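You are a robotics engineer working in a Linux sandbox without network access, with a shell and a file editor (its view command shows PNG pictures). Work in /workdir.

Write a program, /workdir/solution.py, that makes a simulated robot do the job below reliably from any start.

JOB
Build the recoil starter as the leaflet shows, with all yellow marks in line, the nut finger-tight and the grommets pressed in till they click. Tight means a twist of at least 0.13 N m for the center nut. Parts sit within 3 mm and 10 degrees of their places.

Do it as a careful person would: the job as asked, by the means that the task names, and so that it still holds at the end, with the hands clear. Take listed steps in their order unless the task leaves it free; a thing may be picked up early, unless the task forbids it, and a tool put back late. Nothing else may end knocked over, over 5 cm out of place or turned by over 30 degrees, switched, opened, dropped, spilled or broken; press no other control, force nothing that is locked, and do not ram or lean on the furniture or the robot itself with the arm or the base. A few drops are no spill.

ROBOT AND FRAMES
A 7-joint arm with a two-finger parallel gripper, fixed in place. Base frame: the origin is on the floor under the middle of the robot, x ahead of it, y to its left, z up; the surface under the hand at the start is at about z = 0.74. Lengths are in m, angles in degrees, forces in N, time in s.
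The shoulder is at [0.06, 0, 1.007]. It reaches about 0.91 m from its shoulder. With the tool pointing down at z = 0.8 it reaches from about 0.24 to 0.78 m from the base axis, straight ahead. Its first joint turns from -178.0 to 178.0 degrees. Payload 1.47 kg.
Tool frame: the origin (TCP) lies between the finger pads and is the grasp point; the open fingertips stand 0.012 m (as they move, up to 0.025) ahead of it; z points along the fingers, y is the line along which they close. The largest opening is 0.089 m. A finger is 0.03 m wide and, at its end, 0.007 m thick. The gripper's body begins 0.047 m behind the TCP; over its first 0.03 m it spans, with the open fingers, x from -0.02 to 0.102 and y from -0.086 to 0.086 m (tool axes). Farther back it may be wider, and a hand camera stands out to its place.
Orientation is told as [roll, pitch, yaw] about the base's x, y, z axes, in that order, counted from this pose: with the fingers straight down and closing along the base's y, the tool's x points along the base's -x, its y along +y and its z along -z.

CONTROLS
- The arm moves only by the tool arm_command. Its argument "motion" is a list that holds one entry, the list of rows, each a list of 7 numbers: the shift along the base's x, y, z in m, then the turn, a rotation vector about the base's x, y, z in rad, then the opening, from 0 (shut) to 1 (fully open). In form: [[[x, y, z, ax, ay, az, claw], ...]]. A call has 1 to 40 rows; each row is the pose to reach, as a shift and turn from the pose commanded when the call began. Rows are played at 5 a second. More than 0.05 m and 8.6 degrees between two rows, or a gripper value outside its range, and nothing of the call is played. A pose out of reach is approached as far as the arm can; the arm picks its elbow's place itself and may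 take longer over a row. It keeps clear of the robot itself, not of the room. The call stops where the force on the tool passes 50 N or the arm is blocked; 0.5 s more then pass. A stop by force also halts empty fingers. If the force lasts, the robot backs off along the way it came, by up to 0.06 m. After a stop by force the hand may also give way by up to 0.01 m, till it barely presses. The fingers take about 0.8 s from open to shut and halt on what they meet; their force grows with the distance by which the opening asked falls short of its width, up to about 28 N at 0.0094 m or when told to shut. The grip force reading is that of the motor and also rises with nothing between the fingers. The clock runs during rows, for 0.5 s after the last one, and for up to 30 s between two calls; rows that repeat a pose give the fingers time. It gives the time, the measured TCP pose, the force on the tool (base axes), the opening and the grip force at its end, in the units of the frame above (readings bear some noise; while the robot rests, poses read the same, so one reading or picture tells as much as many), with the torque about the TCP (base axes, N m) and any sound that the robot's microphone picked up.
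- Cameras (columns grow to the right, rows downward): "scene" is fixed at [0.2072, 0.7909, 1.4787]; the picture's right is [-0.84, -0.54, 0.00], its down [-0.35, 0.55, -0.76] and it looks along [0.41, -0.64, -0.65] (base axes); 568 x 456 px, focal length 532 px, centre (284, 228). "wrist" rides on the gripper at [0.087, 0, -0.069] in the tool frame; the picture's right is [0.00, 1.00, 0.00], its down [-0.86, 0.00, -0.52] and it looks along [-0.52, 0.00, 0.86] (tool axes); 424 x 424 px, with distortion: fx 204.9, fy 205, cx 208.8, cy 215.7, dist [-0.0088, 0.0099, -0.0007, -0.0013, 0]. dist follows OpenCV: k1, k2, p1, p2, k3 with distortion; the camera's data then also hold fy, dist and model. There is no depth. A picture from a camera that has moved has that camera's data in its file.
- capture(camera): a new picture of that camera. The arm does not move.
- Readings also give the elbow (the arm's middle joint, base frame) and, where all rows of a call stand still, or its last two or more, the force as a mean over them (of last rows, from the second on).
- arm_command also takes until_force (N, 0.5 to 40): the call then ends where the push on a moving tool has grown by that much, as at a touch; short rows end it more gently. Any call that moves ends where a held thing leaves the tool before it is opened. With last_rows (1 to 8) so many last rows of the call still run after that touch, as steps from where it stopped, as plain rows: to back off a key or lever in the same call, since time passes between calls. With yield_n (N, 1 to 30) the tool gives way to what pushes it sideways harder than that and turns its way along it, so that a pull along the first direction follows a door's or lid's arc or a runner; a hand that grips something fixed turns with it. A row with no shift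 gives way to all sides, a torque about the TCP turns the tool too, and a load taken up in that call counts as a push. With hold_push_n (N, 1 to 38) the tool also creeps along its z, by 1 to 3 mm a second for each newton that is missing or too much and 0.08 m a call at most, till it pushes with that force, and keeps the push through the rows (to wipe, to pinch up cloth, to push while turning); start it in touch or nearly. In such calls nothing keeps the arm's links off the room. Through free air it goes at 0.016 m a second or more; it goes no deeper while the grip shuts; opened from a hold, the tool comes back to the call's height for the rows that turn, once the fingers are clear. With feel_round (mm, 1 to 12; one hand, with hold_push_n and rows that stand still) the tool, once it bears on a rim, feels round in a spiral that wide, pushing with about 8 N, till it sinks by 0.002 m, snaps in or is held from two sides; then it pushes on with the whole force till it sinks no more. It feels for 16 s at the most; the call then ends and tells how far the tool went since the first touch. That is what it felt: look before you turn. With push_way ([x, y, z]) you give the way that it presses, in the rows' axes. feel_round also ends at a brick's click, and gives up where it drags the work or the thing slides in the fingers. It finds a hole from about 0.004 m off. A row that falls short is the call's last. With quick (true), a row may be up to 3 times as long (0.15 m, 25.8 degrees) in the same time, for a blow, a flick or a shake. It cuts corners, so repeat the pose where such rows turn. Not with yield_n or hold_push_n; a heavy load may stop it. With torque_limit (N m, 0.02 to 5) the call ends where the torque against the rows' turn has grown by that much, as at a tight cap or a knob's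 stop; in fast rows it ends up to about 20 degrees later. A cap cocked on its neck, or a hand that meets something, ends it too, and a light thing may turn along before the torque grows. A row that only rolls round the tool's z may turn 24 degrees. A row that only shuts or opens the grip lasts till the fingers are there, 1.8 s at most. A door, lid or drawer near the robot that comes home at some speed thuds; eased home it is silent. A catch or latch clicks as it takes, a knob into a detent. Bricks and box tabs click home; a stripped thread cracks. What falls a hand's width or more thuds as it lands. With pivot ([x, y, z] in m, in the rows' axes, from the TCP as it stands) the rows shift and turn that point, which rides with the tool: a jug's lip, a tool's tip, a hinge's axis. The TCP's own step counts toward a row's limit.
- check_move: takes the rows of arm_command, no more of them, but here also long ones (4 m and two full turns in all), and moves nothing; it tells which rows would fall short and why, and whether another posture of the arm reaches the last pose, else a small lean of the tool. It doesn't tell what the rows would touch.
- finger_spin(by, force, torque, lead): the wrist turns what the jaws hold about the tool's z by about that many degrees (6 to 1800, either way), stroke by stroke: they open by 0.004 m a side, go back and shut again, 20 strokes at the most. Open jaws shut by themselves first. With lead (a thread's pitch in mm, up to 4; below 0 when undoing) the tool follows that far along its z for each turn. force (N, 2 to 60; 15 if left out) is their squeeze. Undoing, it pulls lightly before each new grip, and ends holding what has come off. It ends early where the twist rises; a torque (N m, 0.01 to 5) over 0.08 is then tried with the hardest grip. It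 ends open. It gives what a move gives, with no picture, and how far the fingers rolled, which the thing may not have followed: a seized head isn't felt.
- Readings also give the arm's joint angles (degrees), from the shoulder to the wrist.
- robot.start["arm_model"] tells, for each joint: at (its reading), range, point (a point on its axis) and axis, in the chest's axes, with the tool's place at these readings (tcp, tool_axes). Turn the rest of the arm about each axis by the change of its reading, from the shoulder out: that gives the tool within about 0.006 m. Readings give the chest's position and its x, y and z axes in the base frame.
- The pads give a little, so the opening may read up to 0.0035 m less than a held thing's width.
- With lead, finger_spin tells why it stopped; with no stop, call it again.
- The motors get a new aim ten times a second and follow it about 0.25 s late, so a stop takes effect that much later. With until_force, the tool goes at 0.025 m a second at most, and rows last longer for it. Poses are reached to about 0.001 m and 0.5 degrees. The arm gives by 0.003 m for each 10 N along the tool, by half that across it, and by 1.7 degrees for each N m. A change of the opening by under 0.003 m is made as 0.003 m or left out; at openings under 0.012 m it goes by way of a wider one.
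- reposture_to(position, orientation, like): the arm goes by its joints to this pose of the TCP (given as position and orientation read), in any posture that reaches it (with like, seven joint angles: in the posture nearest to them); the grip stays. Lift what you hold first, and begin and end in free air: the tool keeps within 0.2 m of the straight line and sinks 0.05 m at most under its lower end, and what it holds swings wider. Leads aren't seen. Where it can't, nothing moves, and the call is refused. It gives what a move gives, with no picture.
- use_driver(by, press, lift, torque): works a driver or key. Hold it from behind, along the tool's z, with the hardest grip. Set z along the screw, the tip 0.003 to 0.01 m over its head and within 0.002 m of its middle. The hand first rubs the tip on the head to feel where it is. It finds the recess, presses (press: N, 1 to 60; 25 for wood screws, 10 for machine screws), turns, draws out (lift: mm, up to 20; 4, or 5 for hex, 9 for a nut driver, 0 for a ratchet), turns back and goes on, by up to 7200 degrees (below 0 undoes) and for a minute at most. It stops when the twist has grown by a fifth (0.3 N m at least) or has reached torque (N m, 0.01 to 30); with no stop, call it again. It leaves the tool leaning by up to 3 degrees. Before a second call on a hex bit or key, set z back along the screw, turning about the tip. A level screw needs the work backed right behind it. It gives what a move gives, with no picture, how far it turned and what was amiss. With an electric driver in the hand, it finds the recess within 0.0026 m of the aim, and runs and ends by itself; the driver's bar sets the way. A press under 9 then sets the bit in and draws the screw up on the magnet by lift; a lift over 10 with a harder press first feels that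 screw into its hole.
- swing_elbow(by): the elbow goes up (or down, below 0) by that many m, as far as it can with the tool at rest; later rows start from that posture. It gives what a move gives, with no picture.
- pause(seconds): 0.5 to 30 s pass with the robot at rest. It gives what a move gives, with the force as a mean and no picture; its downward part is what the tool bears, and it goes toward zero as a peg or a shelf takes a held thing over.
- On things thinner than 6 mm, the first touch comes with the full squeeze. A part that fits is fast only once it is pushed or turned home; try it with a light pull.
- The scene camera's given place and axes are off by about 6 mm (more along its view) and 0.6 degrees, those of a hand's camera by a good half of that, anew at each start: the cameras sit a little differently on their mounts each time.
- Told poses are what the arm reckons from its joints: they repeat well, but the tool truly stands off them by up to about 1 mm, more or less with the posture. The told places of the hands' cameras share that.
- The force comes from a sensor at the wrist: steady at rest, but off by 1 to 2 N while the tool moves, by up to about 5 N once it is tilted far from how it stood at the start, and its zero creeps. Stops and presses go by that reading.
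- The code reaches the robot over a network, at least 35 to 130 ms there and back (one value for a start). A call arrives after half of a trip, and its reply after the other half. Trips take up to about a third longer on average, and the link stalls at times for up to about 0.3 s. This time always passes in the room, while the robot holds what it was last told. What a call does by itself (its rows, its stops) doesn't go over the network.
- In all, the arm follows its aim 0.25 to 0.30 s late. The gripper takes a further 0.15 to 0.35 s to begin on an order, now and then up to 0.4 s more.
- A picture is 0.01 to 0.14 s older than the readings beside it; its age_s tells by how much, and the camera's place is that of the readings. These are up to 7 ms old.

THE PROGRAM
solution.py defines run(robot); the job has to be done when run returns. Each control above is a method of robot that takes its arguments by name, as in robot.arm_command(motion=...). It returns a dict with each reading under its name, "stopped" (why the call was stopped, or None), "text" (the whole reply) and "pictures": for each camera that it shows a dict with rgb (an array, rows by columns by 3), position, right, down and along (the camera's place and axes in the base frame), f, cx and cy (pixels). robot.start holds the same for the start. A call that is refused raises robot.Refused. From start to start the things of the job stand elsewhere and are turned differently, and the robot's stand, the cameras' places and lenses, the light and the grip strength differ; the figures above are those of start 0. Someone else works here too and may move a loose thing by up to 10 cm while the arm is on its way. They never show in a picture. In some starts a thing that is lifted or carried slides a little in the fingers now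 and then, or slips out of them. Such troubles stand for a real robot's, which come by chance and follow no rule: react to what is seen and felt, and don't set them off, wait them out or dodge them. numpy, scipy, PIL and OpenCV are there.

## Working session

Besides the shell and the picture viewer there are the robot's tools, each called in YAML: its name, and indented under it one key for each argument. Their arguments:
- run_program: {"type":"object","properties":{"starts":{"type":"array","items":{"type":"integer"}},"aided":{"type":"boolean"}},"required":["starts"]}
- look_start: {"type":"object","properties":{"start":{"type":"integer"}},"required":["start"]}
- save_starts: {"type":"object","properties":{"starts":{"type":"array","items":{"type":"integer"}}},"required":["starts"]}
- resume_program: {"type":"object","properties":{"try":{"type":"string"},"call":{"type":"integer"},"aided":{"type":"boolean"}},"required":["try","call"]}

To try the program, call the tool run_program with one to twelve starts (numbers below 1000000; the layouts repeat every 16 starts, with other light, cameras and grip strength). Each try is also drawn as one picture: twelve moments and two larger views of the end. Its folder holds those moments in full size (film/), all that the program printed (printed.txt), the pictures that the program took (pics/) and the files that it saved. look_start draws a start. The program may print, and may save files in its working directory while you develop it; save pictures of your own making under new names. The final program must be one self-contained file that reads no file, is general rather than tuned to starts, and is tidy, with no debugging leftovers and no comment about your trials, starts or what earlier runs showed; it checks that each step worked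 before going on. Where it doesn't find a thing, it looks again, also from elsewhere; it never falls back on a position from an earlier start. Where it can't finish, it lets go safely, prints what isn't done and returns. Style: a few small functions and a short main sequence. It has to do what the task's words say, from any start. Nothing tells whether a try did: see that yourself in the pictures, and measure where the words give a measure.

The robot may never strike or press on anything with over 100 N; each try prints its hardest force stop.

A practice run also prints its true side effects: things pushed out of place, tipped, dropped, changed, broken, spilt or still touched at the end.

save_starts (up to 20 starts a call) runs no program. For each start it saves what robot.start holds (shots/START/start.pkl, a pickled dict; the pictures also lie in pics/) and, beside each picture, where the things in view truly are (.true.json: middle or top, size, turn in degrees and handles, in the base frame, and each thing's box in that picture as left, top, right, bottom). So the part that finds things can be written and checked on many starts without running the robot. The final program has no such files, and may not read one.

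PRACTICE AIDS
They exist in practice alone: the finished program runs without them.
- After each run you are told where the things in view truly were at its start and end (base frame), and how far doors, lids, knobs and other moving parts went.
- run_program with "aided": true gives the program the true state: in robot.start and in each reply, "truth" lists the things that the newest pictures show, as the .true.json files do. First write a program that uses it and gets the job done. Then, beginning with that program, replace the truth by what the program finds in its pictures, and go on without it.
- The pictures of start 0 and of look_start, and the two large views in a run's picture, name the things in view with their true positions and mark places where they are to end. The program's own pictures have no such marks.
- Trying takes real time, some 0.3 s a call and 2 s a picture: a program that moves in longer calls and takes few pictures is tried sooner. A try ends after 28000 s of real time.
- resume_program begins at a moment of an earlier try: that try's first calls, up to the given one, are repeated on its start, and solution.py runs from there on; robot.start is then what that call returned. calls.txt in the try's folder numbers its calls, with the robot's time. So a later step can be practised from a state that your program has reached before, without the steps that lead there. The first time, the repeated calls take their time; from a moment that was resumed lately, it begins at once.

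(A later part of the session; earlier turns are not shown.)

```bash
cd /workdir; cat dev/p1_geom.py dev/p2_shapes.py
```

```text
"""Build the recoil starter, guided by the wrist camera and the force sensor."""
from contextlib import suppress
from dataclasses import dataclass, replace
from functools import cached_property

import cv2
import numpy as np
from scipy.optimize import least_squares
from scipy.spatial.transform import Rotation

MM = 0.001
UP = np.array([0.0, 0.0, 1.0])


class Trouble(Exception):
    """A step that could not be done."""


# ---------------------------------------------------------------- frames

def turn(axis, degrees):
    return Rotation.from_euler(axis, degrees, degrees=True).as_matrix()


def frame(position, rotation=np.eye(3)):
    pose = np.eye(4)
    pose[:3, :3], pose[:3, 3] = rotation, position
    return pose


def level(position, yaw=0.0):
    return frame(position, turn("z", yaw))


def raised(pose, height):
    return frame(height * UP) @ pose


def nudged(pose, step):
    """The pose shifted by step[:3] and turned about its own origin by step[3:]."""
    return frame(pose[:3, 3] + step[:3], Rotation.from_rotvec(step[3:]).as_matrix() @ pose[:3, :3])


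def step_between(a, b):
    return np.r_[b[:3, 3] - a[:3, 3], Rotation.from_matrix(b[:3, :3] @ a[:3, :3].T).as_rotvec()]


def apply(pose, points):
    return points @ pose[:3, :3].T + pose[:3, 3]


def yaw_of(pose):
    return np.degrees(np.arctan2(pose[1, 0], pose[0, 0]))


def tilt_of(pose):
    return angle_between(pose[:3, 2], UP)


def wrap(degrees):
    return (degrees + 180) % 360 - 180


def turned(pose, yaws):
    return [pose @ level([0, 0, 0], yaw) for yaw in yaws]


def square(radius, pitch=MM):
    """Level shifts that fill a square."""
    steps = np.arange(-round(radius / pitch), round(radius / pitch) + 1) * pitch
    return np.stack(np.meshgrid(steps, steps, 0), axis=-1).reshape(-1, 3)


def cube(radius, pitch):
    return np.concatenate([square(radius, pitch) + z * UP for z in np.arange(-radius, radius + pitch / 2, pitch)])


def angle_between(a, b):
    return np.degrees(np.arctan2(np.linalg.norm(np.cross(a, b)), a @ b))


def gap(a, b):
    """Level distance between two poses."""
    return np.linalg.norm(a[:2, 3] - b[:2, 3])


# ---------------------------------------------------------------- shapes of the parts
# A shape is a table of edge points. Each row has five vectors: the point, the edge's direction, the normal
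# of the face on its left, that of a face which has to be turned away for the edge to show, and the tone by
# which the first face differs from what lies beside it. Sizes are given in mm, from the foot of a part's
# bore, with x toward its mark.

ALWAYS, FAR, NEAR = range(3)    # where an edge shows from above
ANY, LIGHT, DARK = (0, 0, 0), (0.6, 0.6, 0.6), (-0.6, -0.6, -0.6)
YELLOW, BLUE, SLOT = (0.4, 0.4, -0.8), (-0.7, 0, 0.7), (-1, 0, 0)


def edge(points, normals, z, tone, side):
    points, normals = np.c_[points, np.full(len(points), z)] * MM, np.c_[normals, np.zeros(len(points))]
    faces = {ALWAYS: (UP, 0), FAR: (UP, normals), NEAR: (normals, -UP)}[side]
    return np.stack(np.broadcast_arrays(points, np.cross(UP, normals), *faces, tone), axis=1)


def ring(radius, z, tone=ANY, side=ALWAYS, at=(0, 0), arc=(0, 360)):
    count = int(np.clip(radius * 4, 20, 90) * (arc[1] - arc[0]) / 360)
    angles = np.radians(np.linspace(*arc, count, endpoint=False))
    normals = np.c_[np.cos(angles), np.sin(angles)]
    return edge(at + radius * normals, normals, z, tone, side)


def path(corners, z, tone=ANY, side=ALWAYS, pitch=1.2):
    """Straight edges that run counterclockwise round the inside."""
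    pieces = []
    for a, b in zip(np.array(corners[:-1], float), np.array(corners[1:], float)):
        length = np.linalg.norm(b - a)
        count = max(1, int((length - 1.5) / pitch))
        along = (b - a) / length
        points = (a + b) / 2 + np.outer(np.arange(count) - (count - 1) / 2, along) * pitch
        pieces.append(edge(points, np.tile([along[1], -along[0]], (count, 1)), z, tone, side))
    return np.vstack(pieces)


def circle(radius, arc=(0, 360), sides=24):
    return [(radius * np.cos(a), radius * np.sin(a)) for a in np.radians(np.linspace(*arc, sides + 1))]


def prism(corners, low, high, tone=ANY):
    """The outline, from any side, of an upright prism with these corners, the last of which is the first again."""
    runs = np.diff(np.c_[corners, np.zeros(len(corners))], axis=0)
    walls = np.cross(runs / np.linalg.norm(runs, axis=1, keepdims=True), UP)
    uprights = [[np.r_[corner, z] * MM, UP, left, right, tone] for z in np.arange(low + 1, high, 1.5)
                for corner, left, right in zip(corners, np.roll(walls, 1, axis=0), walls)]
    edges = np.vstack([path(corners, high, tone, FAR), path(corners, low, tone, NEAR), uprights])
    return np.vstack([edges, edges[:, [0, 1, 3, 2, 4]] * np.c_[[1, -1, 1, 1, 1]]])


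def rotated(shape, rotation):
    return np.hstack([shape[:, :4] @ rotation.T, shape[:, 4:]])


def spun(shape, angles):
    return np.vstack([rotated(shape, turn("z", angle)) for angle in angles])


def underside(shape):
    return rotated(shape, turn("x", 180))


FLOOR, RIM, STUD_TOP = 11 * MM, 24.8 * MM, 62 * MM
EAR_RADIUS, PIN_RADIUS = 92.4 * MM, 44 * MM
EAR_ANGLES, PIN_ANGLES = (60, 180, 300), (0, 120, 240)
SLOTS = spun(path([(47.3, -1.1), (68.2, -1.1), (68.2, 1.1), (47.3, 1.1), (47.3, -1.1)], 0, SLOT, pitch=6),
             range(6, 360, 12))
EAR_HOLES = spun(ring(5.1, 24.8, at=(92.4, 0)), EAR_ANGLES)
TOOTH = [(23.3, -4.6), (29.4, -7.8), (28.2, -0.3), (23.1, 4.6)]
TAB = [(29, -5), (37.5, -5), (37.5, 5), (29, 5)]
HEXAGON = circle(9.8, sides=6)
FIXTURE = np.vstack([    # points on the tops of the rim, the post, the lugs, the ears, the clamps and the base board
    np.vstack([ring(76.5, 24.8), ring(8, 24.8, at=(84, 0)), ring(8, 50), ring(4, 62), ring(7, 7, at=(33.5, 0)),
               spun(np.vstack([ring(12, 24.8, at=(x, 0)) for x in (86, 93)]), EAR_ANGLES),
               spun(path([(72, -8), (102, -8), (102, 8), (72, 8), (72, -8)], 39, pitch=4), (120, 240))])[:, 0],
    square(0.102, 6 * MM) + [-9 * MM, 0, -3.5 * MM]])


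# Colours are ranges of brightness, redness and blueness, as logarithms relative to the table top.
RED, AZURE = [(-2, 0.65, -0.45), (1, 3, 0.3)], [(-1.2, -2, 0.3), (1, -0.15, 2)]
GOLD, COPPER = [(-1.6, 0, -2.5), (0.7, 0.42, -0.58)], [(-1.3, 0.4, -1.2), (0.7, 0.85, -0.36)]
BLACK, CHARCOAL = [(-4, -0.3, -0.7), (-0.5, 0.45, 0.3)], [(-4, -0.2, -0.2), (-0.4, 0.15, 0.2)]
WHITE, STEEL = [(0.22, -0.15, -0.2), (2, 0.1, 0.1)], [(-0.1, -0.2, -0.16), (2, 0.12, 0.15)]
SHADE, GREY = [(-4, -3, -3), (-0.55, 3, 3)], [(-4, -0.22, -0.3), (4, 0.22, 0.3)]


@dataclass(eq=False)
class Part:
    name: str
    shape: np.ndarray       # its edges when it stands upright
    body: np.ndarray        # its edges from any side
    looks: list             # rings seen from above: inner and outer radius, colour, whether it has that colour
    height: float           # of its top face
    width: float = 0        # where it is held
    tips: float = 0         # height of the fingertips over its foot when it is held
    period: float = 0       # turn after which it looks the same; 0 for round parts
    two_sided: bool = False
    leeway: float = 3 * MM  # by which the opening may fall short of the width

    @property
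    def middle(self):
        return (self.body[:, 0].min(axis=0) + self.body[:, 0].max(axis=0)) / 2

    @property
    def radius(self):
        return np.ptp(self.body[:, 0], axis=0).max() / 2

    def overturned(self, pose):
        return pose @ frame(self.height * UP, turn("x", 180))


CASSETTE_FACE = np.vstack([ring(25.4, 12.3, DARK), ring(10.5, 12.3, LIGHT), ring(8.4, 12.3)])
PULLEY_FACE = np.vstack([
    ring(62.6, 13.4, LIGHT), ring(22.7, 24.3), ring(8.4, 24.4, DARK), ring(3.6, 24.4, DARK, at=(15.7, 0)),
    path([(53, -5.4), (61.8, 0), (53, 5.4), (53, -5.4)], 13.4, YELLOW, pitch=0.8)])
RETAINER_FACE = np.vstack([ring(43.9, 1.2), ring(14.5, 9.8), ring(4.3, 9.8, DARK)])

HOUSING = Part(
    "housing", np.vstack([SLOTS, EAR_HOLES, ring(75, 24.8, side=NEAR)]), None,
    [(12, 74, RED, True), (104, 120, RED, False)], 12 * MM)
CASSETTE = Part(
    "spring cassette", np.vstack([ring(28, 11.7, side=FAR), CASSETTE_FACE, path(TAB, 8, YELLOW, pitch=0.6)]),
    np.vstack([prism(circle(28, sides=48), 0, 12), prism(TAB + TAB[:1], 0, 7.5, YELLOW), CASSETTE_FACE, ring(28, 12),
               prism(np.add(circle(1.8, sides=6), (15.7, 0)), 12, 20), underside(ring(8.4, 0)), underside(ring(28, 0))]),
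    [(0, 23, CHARCOAL, True), (32, 40, CHARCOAL, False)], 12.3 * MM, 56 * MM, 2.5 * MM, 360)
PULLEY = Part(
    "rope pulley", PULLEY_FACE, np.vstack([prism(circle(62.6, sides=72), 0, 13.4, LIGHT), PULLEY_FACE]),
    [(26, 54, WHITE, True), (0, 6, WHITE, False), (68, 76, WHITE, False)], 24.4 * MM, 45.4 * MM, 15.2 * MM, 360)
PAWL = Part(
    "starter pawl", np.vstack([
        path([(5.7, -4.6), TOOTH[0]], 10.1, BLUE), path(TOOTH, 10.1, BLUE, FAR), path(TOOTH, 0, BLUE, NEAR),
        path([TOOTH[-1], (5.7, 4.6)], 10.1, BLUE), ring(7.3, 10.1, BLUE, FAR, arc=(48, 320)),
        ring(7.3, 0, BLUE, NEAR, arc=(48, 320)), ring(3.15, 10.1, DARK)]),
    np.vstack([prism(TOOTH + circle(7.3, (39, 321), 16) + TOOTH[:1], 0, 10.1, BLUE), ring(3.15, 10.1, DARK),
               underside(ring(3.15, 0, DARK))]),
    [(4, 6.5, AZURE, True), (0, 2, SHADE, True)], 10.1 * MM, 14.6 * MM, 4.5 * MM, 360)
SPRING = Part(
    "friction spring", np.vstack([ring(10.9, 8, DARK, FAR), ring(10.9, 0.8, DARK, NEAR)]),
    prism(circle(10.9), 0.5, 8.5, DARK),
    [(7.5, 10, BLACK, True), (0, 5.5, BLACK, False), (2.6, 4, WHITE, False), (13, 17, BLACK, False)],
    9 * MM, 22 * MM, 1.5 * MM, two_sided=True)
RETAINER = Part(
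    "pawl retainer", RETAINER_FACE, np.vstack([prism(circle(43.9, sides=72), 0, 1.2), RETAINER_FACE]),
    [(7, 41, GOLD, True), (47, 54, GOLD, False)], 10 * MM, 29 * MM, 3 * MM)
WASHER = Part(
    "copper washer", np.vstack([ring(11, 2), ring(4.3, 2)]), np.vstack([prism(circle(11), 0, 2), ring(4.3, 2)]),
    [(5, 8.5, COPPER, True), (13, 17, COPPER, False)], 2 * MM, 22 * MM, -3.5 * MM, two_sided=True)
NUT = Part(
    "center nut", np.vstack([path(HEXAGON, 11.5), ring(4.3, 11.5, DARK)]),
    np.vstack([prism(HEXAGON, 0, 11.5), ring(4.3, 11.5, DARK), underside(ring(4.3, 0, DARK))]),
    [(5.3, 7.5, STEEL, True), (0, 2.7, SHADE, True), (11.5, 15, WHITE, False)],
    12 * MM, 17 * MM, 3 * MM, 60, two_sided=True)
GROMMET = Part(
    "mounting grommet", np.vstack([
        ring(9.45, 16.7, DARK, FAR), ring(9.45, 8.2, DARK, NEAR), ring(4.3, 18.4, LIGHT), ring(2.55, 18.4, DARK)]),
    np.vstack([prism(circle(9.45), 7.5, 17, DARK), prism(circle(4.8), 0, 7, DARK), ring(4.3, 18.4, LIGHT)]),
    [(5.5, 8, BLACK, True), (2.6, 4, STEEL, True), (12, 16, BLACK, False)], 18.4 * MM, 19 * MM, 10 * MM)
```

```bash
cd /workdir; cat dev/p3_view.py dev/p4_hand.py
```

```text
# ---------------------------------------------------------------- pictures

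CAMERA = frame([0.087, 0, -0.069], turn("y", -31.18) @ turn("z", 90))
FLAT, UPRIGHT, ANY_WAY = (0, 1, 5), (0, 1, 2, 5), range(6)    # the directions in which a fit may move a pose


def reach_of_tips(width):
    """How far the fingertips stand ahead of the TCP at this opening."""
    return np.interp(width / MM, [18, 26, 35, 49, 62, 76, 89], [25.2, 25.1, 24.6, 23, 20.6, 17.1, 12.4]) * MM


class View:
    """A picture with the place that it was taken from."""

    def __init__(self, picture):
        self.image = picture["rgb"].astype(np.float32)
        self.focal = np.array([picture["f"], picture.get("fy", picture["f"])])
        self.centre = np.array([picture["cx"], picture["cy"]])
        self.dist = picture.get("dist", np.zeros(5))
        axes = np.column_stack([picture["right"], picture["down"], picture["along"]])
        self.camera = frame(picture["position"], Rotation.from_matrix(axes).as_matrix())
        self.clear = np.pad(np.ones_like(self.image[6:, 6:, 0], np.uint8), 3)
        smooth = cv2.GaussianBlur(self.image, (0, 0), 0.8)
        self.slopes = [cv2.Sobel(smooth, -1, *d, scale=-0.125) for d in ((1, 0), (0, 1))]
        grey = cv2.GaussianBlur(np.log(self.image.mean(axis=2) + 8), (0, 0), 0.8)
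        self.edges = np.hypot(cv2.Sobel(grey, -1, 1, 0), cv2.Sobel(grey, -1, 0, 1)) / 8

    def mount(self, tool, mount, width):
        """Put the camera at its true place on the tool, and blank out the gripper."""
        self.tool, self.camera, self.width = tool, tool @ mount, width
        self.clear[3:-3, 3:-3] = 1
        pad = [(-0.7, -0.5), (8, -0.5), (-0.7, 40), (12, 30)]
        linkage = [(0, 35), (12, 28), (45, 45), (0, 55), (70, 62)]
        for outline in (pad, linkage):
            for side in (1, -1):
                corners = [(x, side * (width / 2 + y * MM), reach_of_tips(width) - z * MM)
                           for x in (-0.0155, 0.0155) for y, z in outline]
                pixels = self.project(apply(tool, np.array(corners)))
                cv2.fillConvexPoly(self.clear, cv2.convexHull(np.rint(pixels).astype(np.int32)), 0)
        self.clear[int(self.project(apply(tool, np.array([0.026, 0, -0.044])))[1]):] = 0
        return self

    def project(self, points, camera=None):
        camera = self.camera if camera is None else camera
        q = (points - camera[:3, 3]) @ camera[:3, :3]
        depth = np.maximum(q[..., 2], 1e-3)
        x, y = q[..., 0] / depth, q[..., 1] / depth
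        k1, k2, p1, p2 = self.dist[:4]
        r = x * x + y * y
        k = 1 + k1 * r + k2 * r * r
        bent = [x * k + 2 * p1 * x * y + p2 * (r + 2 * x * x), y * k + p1 * (r + 2 * y * y) + 2 * p2 * x * y]
        return self.centre + self.focal * np.stack(bent, -1)

    def sample(self, pixels, image=None, mode=cv2.INTER_CUBIC):
        pixels = np.atleast_2d(pixels).astype(np.float32)
        pixels = pixels[None] if pixels.ndim == 2 else pixels
        return cv2.remap(self.image if image is None else image, pixels, None, mode)

    def sees(self, pixels):
        return self.sample(pixels, self.clear, cv2.INTER_NEAREST).reshape(pixels.shape[:-1]) > 0

    @cached_property
    def table(self):
        """The colour of the table top, which is the commonest grey."""
        colours = self.image[self.clear > 0]
        return np.median(colours[colours.min(axis=1) >= 0.65 * colours.max(axis=1)], axis=0)

    def tints(self, pixels):
        """Brightness, redness and blueness relative to the table top."""
        logs = np.log((self.sample(pixels).clip(0) + 8) / (self.table + 8))
        return np.dstack([logs.mean(axis=2), logs[..., 0] - logs[..., 1], logs[..., 2] - logs[..., 1]])

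    def clutter(self, points, coloured=0.0):
        """How much shows at each point: the strength of edges, and so much more where it is not grey."""
        pixels = self.project(points)
        return np.hypot(self.sample(pixels, self.edges), coloured * (1 - likeness(self.tints(pixels), GREY)))[0]

    def ground(self, z):
        """A square grid of points at height z that spans the picture, and the grid's pitch."""
        distance = (z - self.camera[2, 3]) / self.camera[2, 2]
        middle, pitch = self.camera[:3, 3] + distance * self.camera[:3, 2], 0.75 * distance / self.focal[0]
        return middle + square(320 * pitch, pitch).reshape(641, 641, 3), pitch


def shown_edges(shape, pose, view):
    """The shape's edge points that the view shows, with their pixels and their normals there."""
    sight = apply(np.linalg.inv(pose), view.camera[:3, 3]) - shape[:, 0]
    shape = shape[(np.sum(sight * shape[:, 2], axis=1) > 0) & (np.sum(sight * shape[:, 3], axis=1) <= 0)]
    pixels = view.project(apply(pose, shape[:, 0]))
    along = view.project(apply(pose, shape[:, 0] + 0.1 * MM * shape[:, 1])) - pixels
    across = np.c_[-along[:, 1], along[:, 0]] / np.linalg.norm(along, axis=1, keepdims=True)
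    keep = view.sees(pixels) & view.sees(pixels + across) & view.sees(pixels - across)
    return shape[keep], pixels[keep], across[keep]


def trace(shape, pose, view, span):
    """Find each shown edge point in the picture, within span pixels of where it should be."""
    shape, pixels, across = shown_edges(shape, pose, view)
    if len(shape) == 0:
        return shape[:, 0], pixels, across, np.zeros(0)
    offsets = np.arange(-span - 0.75, span + 0.76, 0.25)
    lines = pixels[:, None] + offsets[:, None] * across[:, None]
    sideways = 0.6 * across[:, None, ::-1] * [1, -1]
    profiles = sum(view.sample(lines + k * sideways) for k in (-1, 0, 1)) / 3
    drops, offsets = profiles[:, :-4] - profiles[:, 4:], offsets[2:-2]
    tones = shape[:, None, 4]
    strength = np.where(tones.any(axis=2), np.sum(drops * tones, axis=2), np.linalg.norm(drops, axis=2))
    before, middle, after = strength[:, :-2], strength[:, 1:-1], strength[:, 2:]
    crests = middle * (middle > before) * (middle >= after) * np.exp(-(offsets[1:-1] / span) ** 2)
    best = (np.arange(len(shape)), crests.argmax(axis=1))
    a, b, c = before[best], middle[best], after[best]
    found = offsets[1:-1][best[1]] + 0.125 * (a - c) / np.minimum(a - 2 * b + c, -1e-6)
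    weight = np.clip((b - 3) / 12, 0, 1) * (crests[best] > 0)
    return shape[:, 0], pixels + np.clip(found, -span, span)[:, None] * across, across, weight


def misses(traced, pose, view, camera=None):
    points, pixels, across, _ = traced
    return np.sum((view.project(apply(pose, points), camera) - pixels) * across, axis=1)


def fit(shape, pose, views, free, spans=(3, 2, 1.5, 1.5)):
    """Move the pose, in its free directions, till the shape's edges lie on those in the pictures.
    Returns the pose and the share of the edge points that agree with it."""
    unit = np.eye(6)[list(free)] * np.r_[[MM] * 3, [np.radians(2)] * 3]
    for span in spans:
        traces = [trace(shape, pose, view, span) for view in views]
        weight = np.concatenate([t[3] for t in traces])
        if np.count_nonzero(weight) < 12:
            return pose, 0.0

        def errors(x):
            moved = nudged(pose, x @ unit)
            return np.concatenate([misses(t, moved, v) for t, v in zip(traces, views)])

        x = np.zeros(len(unit))
        miss = errors(x)
        slope = np.reshape([errors(0.01 * e) - miss for e in np.eye(len(unit))], (-1, len(miss))).T / 0.01
        for _ in range(8):
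            trust = weight / (1 + ((miss + slope @ x) / (0.2 * span)) ** 2)
            x = np.linalg.solve(slope.T * trust @ slope + 0.02 * np.eye(len(x)), -slope.T * trust @ miss)
        pose = nudged(pose, x @ unit)
    return pose, float(np.mean(weight * (np.abs(miss + slope @ x) < 0.6)))


def score(shape, pose, views):
    """The share of the edge points that agree with the pose as it is."""
    return fit(shape, pose, views, (), (1.5,))[1]


def support(shape, pose, views):
    """That share for each picture, where the pose may give a little, as the arm's readings are not exact."""
    return [fit(shape, pose, [view], FLAT, (1.5, 1.5))[1] for view in views]


def agreement(shape, pose, shifts, view):
    """How well the shape's edges suit the picture, for each of the shifts of its pose."""
    shown, _, across = shown_edges(shape, pose, view)
    if len(shown) < 12:
        return np.zeros(len(shifts))
    pixels, tones = view.project(apply(pose, shown[:, 0]) + shifts[:, None]), shown[:, 4]
    drops = sum(view.sample(pixels, s, cv2.INTER_LINEAR) * across[:, k, None] for k, s in enumerate(view.slopes))
    strength = np.where(tones.any(axis=1), np.sum(drops * tones, axis=2), np.linalg.norm(drops, axis=2))
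    return np.mean(np.tanh(strength / 15), axis=1)


def ranked(shape, poses, shifts, views):
    """The poses, each with its best shift, in the order in which they suit the pictures."""
    scores = np.array([sum(agreement(shape, pose, shifts, view) for view in views) for pose in poses])
    return [frame(shifts[scores[k].argmax()]) @ poses[k] for k in np.argsort(-scores.max(axis=1))]


def match(shape, poses, shifts, view):
    return ranked(shape, poses, shifts, [view])[0]


def best_turn(shape, period, pose, shifts, views):
    """The pose, turned about the part's own axis as it suits the pictures best."""
    return ranked(shape, turned(pose, range(0, period or 1, 3)), shifts, views)[0]


def likeness(tints, colour):
    low, high = np.float32(colour)
    return np.clip(np.minimum(tints - low, high - tints) / np.float32([0.3, 0.1, 0.1]) + 0.5, 0, 1).min(axis=2)


def band(inner, outer):
    """A filter that takes the mean over a ring, with radii in pixels."""
    size = int(outer) + 1
    radius = np.hypot(*np.mgrid[-size:size + 1, -size:size + 1])
    weights = np.clip(np.minimum(radius - (inner or -1), outer - radius) + 0.5, 0, 1)
    return np.float32(weights / weights.sum())


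def peaks(scores, points, least, apart, most):
    """The best scores with their points, no two of them nearer than apart."""
    found = []
    while scores.max() > least and len(found) < most:
        point = points.reshape(-1, 3)[scores.argmax()]
        found.append((float(scores.max()), point))
        scores = scores * (np.linalg.norm((points - point)[..., :2], axis=-1) >= apart)
    return found


def ring_scores(looks, view, z):
    """How well the colours round each point of a grid at height z suit the looks."""
    grid, pitch = view.ground(z)
    pixels = view.project(grid)
    tints, seen = view.tints(pixels), view.sees(pixels).astype(np.float32)
    scores = np.ones_like(seen)
    for inner, outer, colour, wanted in looks:
        mean = band(inner * MM / pitch, outer * MM / pitch)
        suits = likeness(tints, colour) if wanted else 1 - likeness(tints, colour)
        scores *= cv2.filter2D(suits * seen, -1, mean) / np.maximum(cv2.filter2D(seen, -1, mean), 0.7)
    return scores, grid


def spots(part, view, z):
    """Where the picture has the colours of a part that stands at height z, as scores and positions."""
    scores, grid = ring_scores(part.looks, view, z + part.height)
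    return peaks(scores, grid - part.height * UP, 0.35, 1.5 * max(part.looks[0][1], 8) * MM, 7)

# ---------------------------------------------------------------- the arm

SHOULDER = np.array([0.06, 0, 1.007])
DOWN = np.diag([-1.0, 1.0, -1.0])
WIDEST = 0.0888
LOOKING_DOWN = 31


def pointing(yaw, tilt=0.0):
    """The tool's axes with the camera standing out toward yaw and the fingers leaning that way."""
    return turn("z", yaw) @ turn("y", -tilt) @ turn("x", 180)


def bearing(position):
    return np.degrees(np.arctan2(position[1] - SHOULDER[1], position[0] - SHOULDER[0]))


def reachable(pose, stretch=0.638):
    axis = pose[:3, 2]
    wrist = pose[:3, 3] - 0.247 * axis - SHOULDER
    aside = np.linalg.norm(np.cross(wrist, axis)) - 0.076
    return (np.linalg.norm(wrist[:2]) > 0.18 and np.hypot(wrist @ axis, aside) < stretch
            and abs(wrap(yaw_of(pose) - bearing(pose[:3, 3]))) < 155)


def between(a, b, step):
    """Poses from a to b on a way round the shoulder, with the wrist turning so that it keeps off its stop."""
    sides = np.array([bearing(p[:3, 3]) for p in (a, b)])
    yaws = sides + wrap(np.array([yaw_of(a), yaw_of(b)]) - sides)
    near, far = (turn("z", -side) @ (p[:3, 3] - SHOULDER) for side, p in zip(sides, (a, b)))
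    first, last = (turn("z", -yaw) @ p[:3, :3] for yaw, p in zip(yaws, (a, b)))
    lean = Rotation.from_matrix(last @ first.T).as_rotvec()
    length = np.hypot(np.linalg.norm(far - near), max(near[0], far[0]) * np.radians(np.ptp(sides)))
    count = max(1, length / step, np.hypot(np.ptp(yaws), np.degrees(np.linalg.norm(lean))) / 7.5)
    return [frame(SHOULDER + turn("z", sides @ [1 - k, k]) @ (near + k * (far - near)),
                  turn("z", yaws @ [1 - k, k]) @ Rotation.from_rotvec(k * lean).as_matrix() @ first)
            for k in np.linspace(0, 1, int(np.ceil(count)) + 1)[1:]]


def viewpoint(target, distance, yaw, tilt):
    """The tool's pose from which the camera has the target in its middle."""
    camera = frame([0, 0, 0], pointing(yaw, tilt)) @ CAMERA
    return frame(target - distance * camera[:3, 2] - camera[:3, 3], pointing(yaw, tilt))


def overhead(target, distance=0.2, aside=0, tilt=LOOKING_DOWN):
    """The viewpoint in reach that comes nearest to the tilt, or None if the target is too far."""
    tilts = sorted(range(1, 54, 2), key=lambda other: abs(other - tilt))
    poses = (viewpoint(target, distance, bearing(target) + aside, other) for other in tilts)
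    return next((pose for pose in poses if reachable(pose) and reachable(raised(pose, 0.03))), None)


class Hand:
    """Moves the tool to poses in the base frame and takes pictures from it."""

    def __init__(self, robot):
        self.robot, self.claw, self.mount = robot, 1.0, CAMERA
        self.latched = False    # whether a click was heard, and no pop since
        self.note(robot.start)

    def note(self, reply):
        self.reply, self.width, heard = reply, reply["grip_width"], str(reply.get("heard"))
        self.latched = (self.latched or "snap" in heard or "click" in heard) and "pop" not in heard
        self.aim = self.pose = frame(reply["position"], turn("xyz", reply["orientation"]) @ DOWN)
        return reply

    def at(self, pose):
        error = step_between(pose, self.pose)
        return np.linalg.norm(error[:3]) < 2 * MM and np.linalg.norm(error[3:]) < 0.03

    def play(self, poses, **options):
        """Pass through the poses. Tells whether that went without a stop."""
        rows = [[*map(float, step_between(self.aim, pose)), self.claw] for pose in poses]
        stopped = self.note(self.robot.arm_command(motion=[rows], **options))["stopped"]
        if not stopped and self.at(poses[-1]):
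            self.aim = nudged(poses[-1], 0.35 * step_between(poses[-1], self.pose))
        return not stopped

    def move(self, *goals, step=0.035, **options):
        """Go through the goals. Tells whether that went without a stop."""
        poses = [self.aim]
        for goal in goals:
            poses += between(poses[-1], goal, step)
        poses = poses[1:] + [poses[-1]] * 2
        while poses:
            turns = np.cumsum([np.linalg.norm(step_between(a, b)[3:]) for a, b in zip([self.aim] + poses, poses)])
            count = min(40, int(np.sum(turns < 2.9)))
            if not self.play(poses[:count], **options):
                return False
            poses = poses[count:]
        return True

    def go(self, *goals, **options):
        """A move through free air, which has to arrive."""
        for route in (goals, goals[-1:], goals[-1:]):
            if not self.move(*route, **options):
                raise Trouble(f"the arm {self.reply['stopped']}")
            if self.at(goals[-1]):
                return
        raise Trouble("the arm fell short of its goal")

    def travel(self, goal, height, step=0.035):
        """Go up to the height, across, and down to the goal."""
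        self.go(*[raised(p, height - p[2, 3]) for p in (self.aim, goal) if p[2, 3] < height - MM], goal, step=step)

    def rise(self, height):
        """Go straight up to the height, as far as the arm can."""
        self.move(raised(self.aim, max(0, height - self.aim[2, 3])))

    def feel(self, goal, force=5, step=0.005):
        """Go slowly toward the goal till something is touched. Tells whether the way was free."""
        return self.move(goal, step=step, until_force=force)

    def press(self, force, **options):
        """Push straight down with this force."""
        self.play([self.aim] * 8, hold_push_n=force, push_way=[0, 0, -1], **options)

    def open_to(self, width):
        self.claw = float(np.clip(width / WIDEST, 0, 1))
        self.play([self.aim] * 3)

    def crooked(self):
        angles = self.reply["joint angles"]
        return abs(angles[2]) > 35 or abs(angles[4]) > 60

    def reposture(self, position):
        """Point down at the position with the elbow up and the wrist in the middle of its range, if the arm can."""
        side = bearing(position)
        with suppress(self.robot.Refused):
            self.note(self.robot.reposture_to(position=position.tolist(), orientation=[0, 0, wrap(side + 180)],
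                                              like=[side, 30, 0, 95, 0, 65, 0]))

    def look(self):
        view = View(self.robot.capture(camera="wrist")["pictures"]["wrist"])
        return view.mount(frame(self.pose[:3, 3], view.camera[:3, :3] @ CAMERA[:3, :3].T), self.mount, self.width)
```

```bash
cd /workdir; cat dev/p5_find.py
```

```text
# ---------------------------------------------------------------- finding things

TABLE = 0.74
CLEAR = TABLE + FLOOR + STUD_TOP + 0.037    # height of the TCP at which the empty hand passes over everything
HIGH = CLEAR + 0.07
LEANING = 6     # tilt from which a part counts as not level
SURE = 0.65     # share of found edges that leaves no doubt about a part


def on_table(side, radius):
    """The point of the table top at this bearing and distance from the shoulder."""
    return SHOULDER * [1, 1, 0] + turn("z", side) @ [radius, 0, TABLE]


def sweep(hand, side, again=0):
    """Pictures of the table from above, round the bearing side; from other places each time again."""
    offsets, radius = [((24, 0, -24, -48), 0.56), ((-40, -12, 12, 40), 0.5), ((60, 30, 5, -25, -60), 0.58)][again % 3]
    hand.claw = 1.0
    for offset in offsets:
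        hand.travel(viewpoint(on_table(side + offset, radius), 0.31, side + offset, LOOKING_DOWN + 3), CLEAR, step=0.04)
        yield hand.look()


def spot_housing(hand):
    """The rough middle of the housing, from the scene camera or else from a search with the hand."""
    def candidates(view):
        return [spot for spot in spots(HOUSING, view, TABLE + FLOOR) if spot[0] > 0.5 and overhead(spot[1]) is not None]

    found = candidates(View(hand.robot.start["pictures"]["scene"]))
    hand.reposture(max(found, key=lambda spot: spot[0])[1] * [1, 1, 0] + HIGH * UP if found else hand.pose[:3, 3])
    if not found:
        found = [spot for again in (0, 2) for view in sweep(hand, 0, again) for spot in candidates(view)]
    if not found:
        raise Trouble("the housing was not found")
    return max(found, key=lambda spot: spot[0])[1]


def sight_housing(view):
    """The housing's pose in a picture from above, with x toward its yellow lugs."""
    found = spots(HOUSING, view, TABLE + FLOOR)
    if not found:
        raise Trouble("the housing was not found from above")
    grid, _ = view.ground(TABLE + FLOOR)
    pixels = view.project(grid)
    red = likeness(view.tints(pixels), RED) * (np.linalg.norm(grid - found[0][1], axis=2) < 0.11)
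    middle = np.tensordot(red, grid, 2) / red.sum()
    yellow = (view.sample(pixels) @ [0, 1, -1]) * (np.linalg.norm(grid - middle, axis=2) < 0.055)
    lugs = np.mean(grid[yellow > 0.6 * yellow.max()], axis=0)
    guesses = [turned(level(middle + dz * MM * UP), range(0, 12, 2)) for dz in range(-30, 31, 10)]
    pose, _ = max((fit(SLOTS, match(SLOTS, guess, square(0.018, 1.5 * MM), view), [view], UPRIGHT) for guess in guesses),
                  key=lambda found: found[1])
    toward = apply(np.linalg.inv(pose), lugs)
    slots = round(np.degrees(np.arctan2(toward[1], toward[0])) / 12) + np.array([-1, 0, 1])
    return max((fit(HOUSING.shape, p, [view], UPRIGHT) for p in turned(pose, 12 * slots)), key=lambda f: f[1])[0]


def calibrate(hand, middle):
    """Look at the housing from all round, to learn both its pose and the camera's place on the hand."""
    target, side = middle + RIM * UP, bearing(middle)
    hand.go(overhead(target, 0.24))
    view = hand.look()
    housing = sight_housing(view)
    along = view.camera[:3, 2] * (middle[2] - housing[2, 3]) / view.camera[2, 2]
    hand.mount, housing = np.linalg.inv(view.tool) @ frame(along) @ view.camera, frame(along) @ housing
    views = [view.mount(view.tool, hand.mount, view.width)]
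    for yaw, tilt, distance in [(0, 55, 0.2), (-45, 20, 0.19), (-100, 0, 0.18), (0, 0, 0.18), (100, 0, 0.18),
                                (45, 20, 0.19)]:
        hand.go(viewpoint(housing[:3, 3] + RIM * UP, distance, side + yaw, tilt))
        views.append(hand.look())
    views += sweep(hand, side)    # pictures from aside tell a turn of the housing from one of the camera
    guesses = [match(HOUSING.shape, turned(housing, (-2, 0, 2)), square(0.014), view) for view in views]
    fits = [fit(HOUSING.shape, guess, [view], UPRIGHT) for guess, view in zip(guesses, views)]
    traces = [(trace(HOUSING.shape, pose, view, 1.5), view) for view, (pose, share) in zip(views, fits) if share > 0.5]
    if len(traces) < 5:
        raise Trouble("the housing could not be measured")

    def solution(x):
        return hand.mount @ nudged(np.eye(4), x[:6]), nudged(housing, np.r_[x[6:9], 0, 0, x[9]])

    def errors(x):
        mount, pose = solution(x)
        return np.concatenate([misses(t, pose, view, view.tool @ mount) * t[3] for t, view in traces])

    hand.mount, housing = solution(least_squares(errors, np.zeros(10), loss="cauchy", f_scale=0.4, x_scale=MM).x)
    log('cal', [round(f[1], 2) for f in fits], ms(step_between(CAMERA, hand.mount)), ps(housing))
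    return housing


def sightings(part, view):
    """The parts of this kind that a picture from above shows, as scores and poses."""
    found = []
    for score, position in spots(part, view, TABLE + 5 * MM):
        pose = match(part.shape, [level(position)], square(0.007), view)
        pose = best_turn(part.shape, part.period, pose, square(MM), [view])
        fitted, share = fit(part.shape, pose, [view], UPRIGHT)
        found.append((score * share, fitted) if -0.025 < fitted[2, 3] - pose[2, 3] < 0.06 else (score * share / 2, pose))
    return found


def triangulate(part, pose, views):
    """The part's pose from a picture from above, where it was seen at pose, and from slanting ones after it."""
    ray = views[0].camera[:3, 3] - pose[:3, 3]
    shifts = np.concatenate([square(MM) + k * MM * ray / ray[2] for k in range(-24, 25)])
    pose, share = fit(part.shape, match(part.shape, [pose], shifts, views[-1]), views, UPRIGHT)
    leans = [nudged(pose, np.r_[0, 0, 0, turn("z", yaw)[0] * 0.35]) for yaw in range(0, 360, 60)]
    leaning, better = max((fit(part.shape, p, views, ANY_WAY) for p in [pose] + leans), key=lambda f: f[1])
    log('  tri', ps(pose), round(share, 2), 'lean', ps(leaning), round(better, 2))
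    if tilt_of(leaning) > LEANING and better > share + 0.1:
        pose = leaning
    if min(support(part.shape, pose, views)) < 0.35 or pose[2, 3] < TABLE - 4 * MM:
        raise Trouble(f"the {part.name} is not where it was seen")
    if part is PAWL:
        upright, overturned = (np.mean(support(part.body, p, views)) for p in (pose, part.overturned(pose)))
        log('  mirror', round(upright, 2), round(overturned, 2))
        if overturned > upright:
            raise Trouble(f"the {part.name} lies upside down")
    return pose


def changes(part, before, after):
    """Where something of the part's size has come or gone between two sweeps, as scores and positions."""
    pitch, near, middle = 1.5 * MM, np.ones((3, 3)), np.mean([view.camera[:3, 3] for view in after], axis=0)
    grids = np.array([(middle * [1, 1, 0] + z * UP + square(360 * pitch, pitch)).reshape(721, 721, 3)
                      for z in TABLE + np.arange(5, 66, 6) * MM], np.float32)
    scores = []
    for grid in grids:
        change, count = 0, 0
        for views in zip(before, after):
            pixels = [view.project(grid) for view in views]
            old, new = (view.tints(p) for view, p in zip(views, pixels))
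            seen = views[0].sees(pixels[0]) & views[1].sees(pixels[1])
            excess = np.maximum(new - cv2.dilate(old, near), cv2.erode(old, near) - new).max(axis=2)
            change, count = change + seen * np.clip((excess - 0.07) / 0.15, 0, 1), count + seen
        scores.append(cv2.filter2D(change / np.maximum(count, 1.5), -1, band(0, part.radius / pitch)))
    return peaks(np.array(scores), grids, 0.08, part.radius + 0.008, 5)


def examine(hand, part, position):
    """Look from several sides at a part that may lie in any way. Gives its pose, the share of its edges
    that were found and the picture from above."""
    hand.claw, views = 1.0, []
    for aside, tilt in [(0, LOOKING_DOWN), (-60, 0), (0, 0), (60, 0)]:
        if (pose := overhead(position, 0.2, aside, tilt)) is not None:
            hand.travel(pose, CLEAR)
            views.append(hand.look())
    pose, share = tumbled(part, position, views)
    if share < SURE:
        pose, share = max((pose, share), tumbled(part, apply(pose, part.middle), views), key=lambda f: f[1])
    return pose, share, views[0]


def tumbled(part, position, views):
    """The pose on or near the position, at any attitude, that suits the pictures best, and its share of found edges."""
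    body = part.body - np.outer([1, 0, 0, 0, 0], part.middle)
    spins = range(0, part.period, 30) if part in (PAWL, NUT) else [0]
    tilts = np.degrees(np.arccos(np.linspace(0.99, 0.6 if part in (PULLEY, RETAINER) else -0.99, 100)))
    attitudes = [turn("zyz", [spin, tilt, 137.5 * k]) for k, tilt in enumerate(tilts) for spin in spins]
    poses = [frame(position + lift * UP, axes) for axes in attitudes
             for lift in np.arange(0, max(MM, np.max(body[:, 0] @ -axes[2]) - 5 * MM), 0.016)]
    guesses = ranked(body[::len(body) // 120], poses, cube(7 * MM + part.radius / 8, 2 * MM), views)[:40]
    pose = max((fit(body, guess, views, ANY_WAY) for guess in guesses), key=lambda f: f[1])[0] @ frame(-part.middle)
    if part.period:
        pose = orient(part, pose, views)
    pose, share = fit(part.body, pose, views, ANY_WAY)
    return part.overturned(pose) if part.two_sided and tilt_of(pose) > 90 else pose, share


def orient(part, pose, views):
    """The pose, turned and overturned so that the part's coloured edges suit the pictures; in doubt, upright."""
    marks = part.body if part is NUT else part.body[np.ptp(part.body[:, 4], axis=1) > 0]
    sides = [pose] if part is PULLEY else [pose, part.overturned(pose)]
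    fits = [fit(part.body, best_turn(marks, part.period, side, square(0), views), views, ANY_WAY) for side in sides]
    log('  sides', [(round(tilt_of(p)), round(s, 2), round(score(marks, p, views), 2)) for p, s in fits])
    return max(fits, key=lambda f: f[1] + score(marks, f[0], views) + 0.06 * f[0][2, 2])[0]


class Bench:
    """What is known of the table: the housing, the parts built into it, and pictures of the rest."""

    def __init__(self, hand):
        self.hand, self.built = hand, []
        self.housing = calibrate(hand, spot_housing(hand))
        self.views, self.visited = [], []

    def survey(self, again=0):
        self.straighten()
        self.views, self.visited = list(sweep(self.hand, bearing(self.housing[:3, 3]), again)), []
        return self.views

    def straighten(self):
        """Undo the drift of the arm's posture, high over the housing."""
        if self.hand.crooked():
            position = self.housing[:3, 3] * [1, 1, 0] + HIGH * UP
            self.hand.rise(HIGH)
            self.hand.move(frame(position, pointing(bearing(position))))
            self.hand.reposture(position)

    def loose(self, part, view, least):
        """The sightings of this kind of part that score well enough, are in reach and are not built in."""
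        return [(score, pose) for score, pose in sightings(part, view)
                if score > least and overhead(pose[:3, 3]) is not None
                and all(gap(pose, seat.pose) > 8 * MM for seat in self.built if seat.part is part)]

    def inspect(self, part, guess):
        """Look down on the guess, and follow the part if it lies aside. Gives its pose and the picture."""
        self.hand.claw = 1.0
        for _ in range(3):
            if (lookout := overhead(guess[:3, 3] * [1, 1, 0] + (TABLE + 0.015) * UP)) is None:
                return None
            self.hand.travel(lookout, CLEAR, step=0.04)
            view = self.hand.look()
            found = self.loose(part, view, 0.3)
            log('  seen', part.name, [(round(s, 2), ps(p)) for s, p in found])
            if not found:
                return None
            pose = max(found, key=lambda seen: seen[0] - 2 * gap(seen[1], guess))[1]
            if gap(pose, guess) < 0.03:
                return pose, view
            guess = pose
        return None

    def find(self, part, hint=None):
        """A loose part of this kind, looked for at the hint, then where the surveys show one."""
        found = hint is not None and self.inspect(part, hint)
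        for again in range(4):
            if again and not found:
                self.survey(again - 1)
            seen = [] if found else [seen for view in self.views for seen in self.loose(part, view, 0.15)]
            for _, guess in sorted(seen, key=lambda seen: -seen[0]):
                if not found and all(gap(guess, place) > 0.025 for kind, place in self.visited if kind is part):
                    found = self.inspect(part, guess)
                    self.visited.append((part, found[0] if found else guess))
            if found:
                return found
        raise Trouble(f"no loose {part.name} was found")

    def find_stray(self, part, hint, before):
        """A part in any attitude, looked for at the hint, then where the table differs from the pictures before.
        Gives its pose and a picture from above, or None."""
        found = changes(part, before, self.survey())
        log('  changes', [(round(s, 2), np.round(p * 1000).astype(int).tolist()) for s, p in found])
        places = [place for _, place in found]
        if hint is not None:
            last = apply(hint, part.middle)
            places = [last] + [place for place in places if np.linalg.norm(place - last) > 6 * MM]
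        best = 0.45, None
        for place in places:
            if best[0] < SURE and overhead(place) is not None:
                pose, share, view = examine(self.hand, part, place)
                self.straighten()
                log('  stray', ps(pose), round(share, 2))
                if share > best[0] and all(gap(pose, seat.pose) > 8 * MM for seat in self.built if seat.part is part):
                    best = share, (pose, view)
        return best[1]

    def obstacles(self):
        """Points on the housing and on what is built into it."""
        return np.vstack([apply(self.housing, FIXTURE)] + [apply(s.pose, s.part.body[:, 0]) for s in self.built])

    def free_spot(self):
        """The barest place on the table among those where the hand can lean far both ways."""
        def mess(side):
            points = on_table(side, 0.53) + square(0.11, 2 * MM)
            seen = [np.where(view.sees(view.project(points)), view.clutter(points, 0.1), -1) for view in self.views]
            return np.mean(np.minimum(np.max(seen, axis=0) ** 2, 0.04))

        log('  mess', [round(mess(s) ** .5 * 1000) for s in range(-40, 46, 5)])
        return on_table(min(range(-40, 46, 5), key=mess), 0.51)
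```

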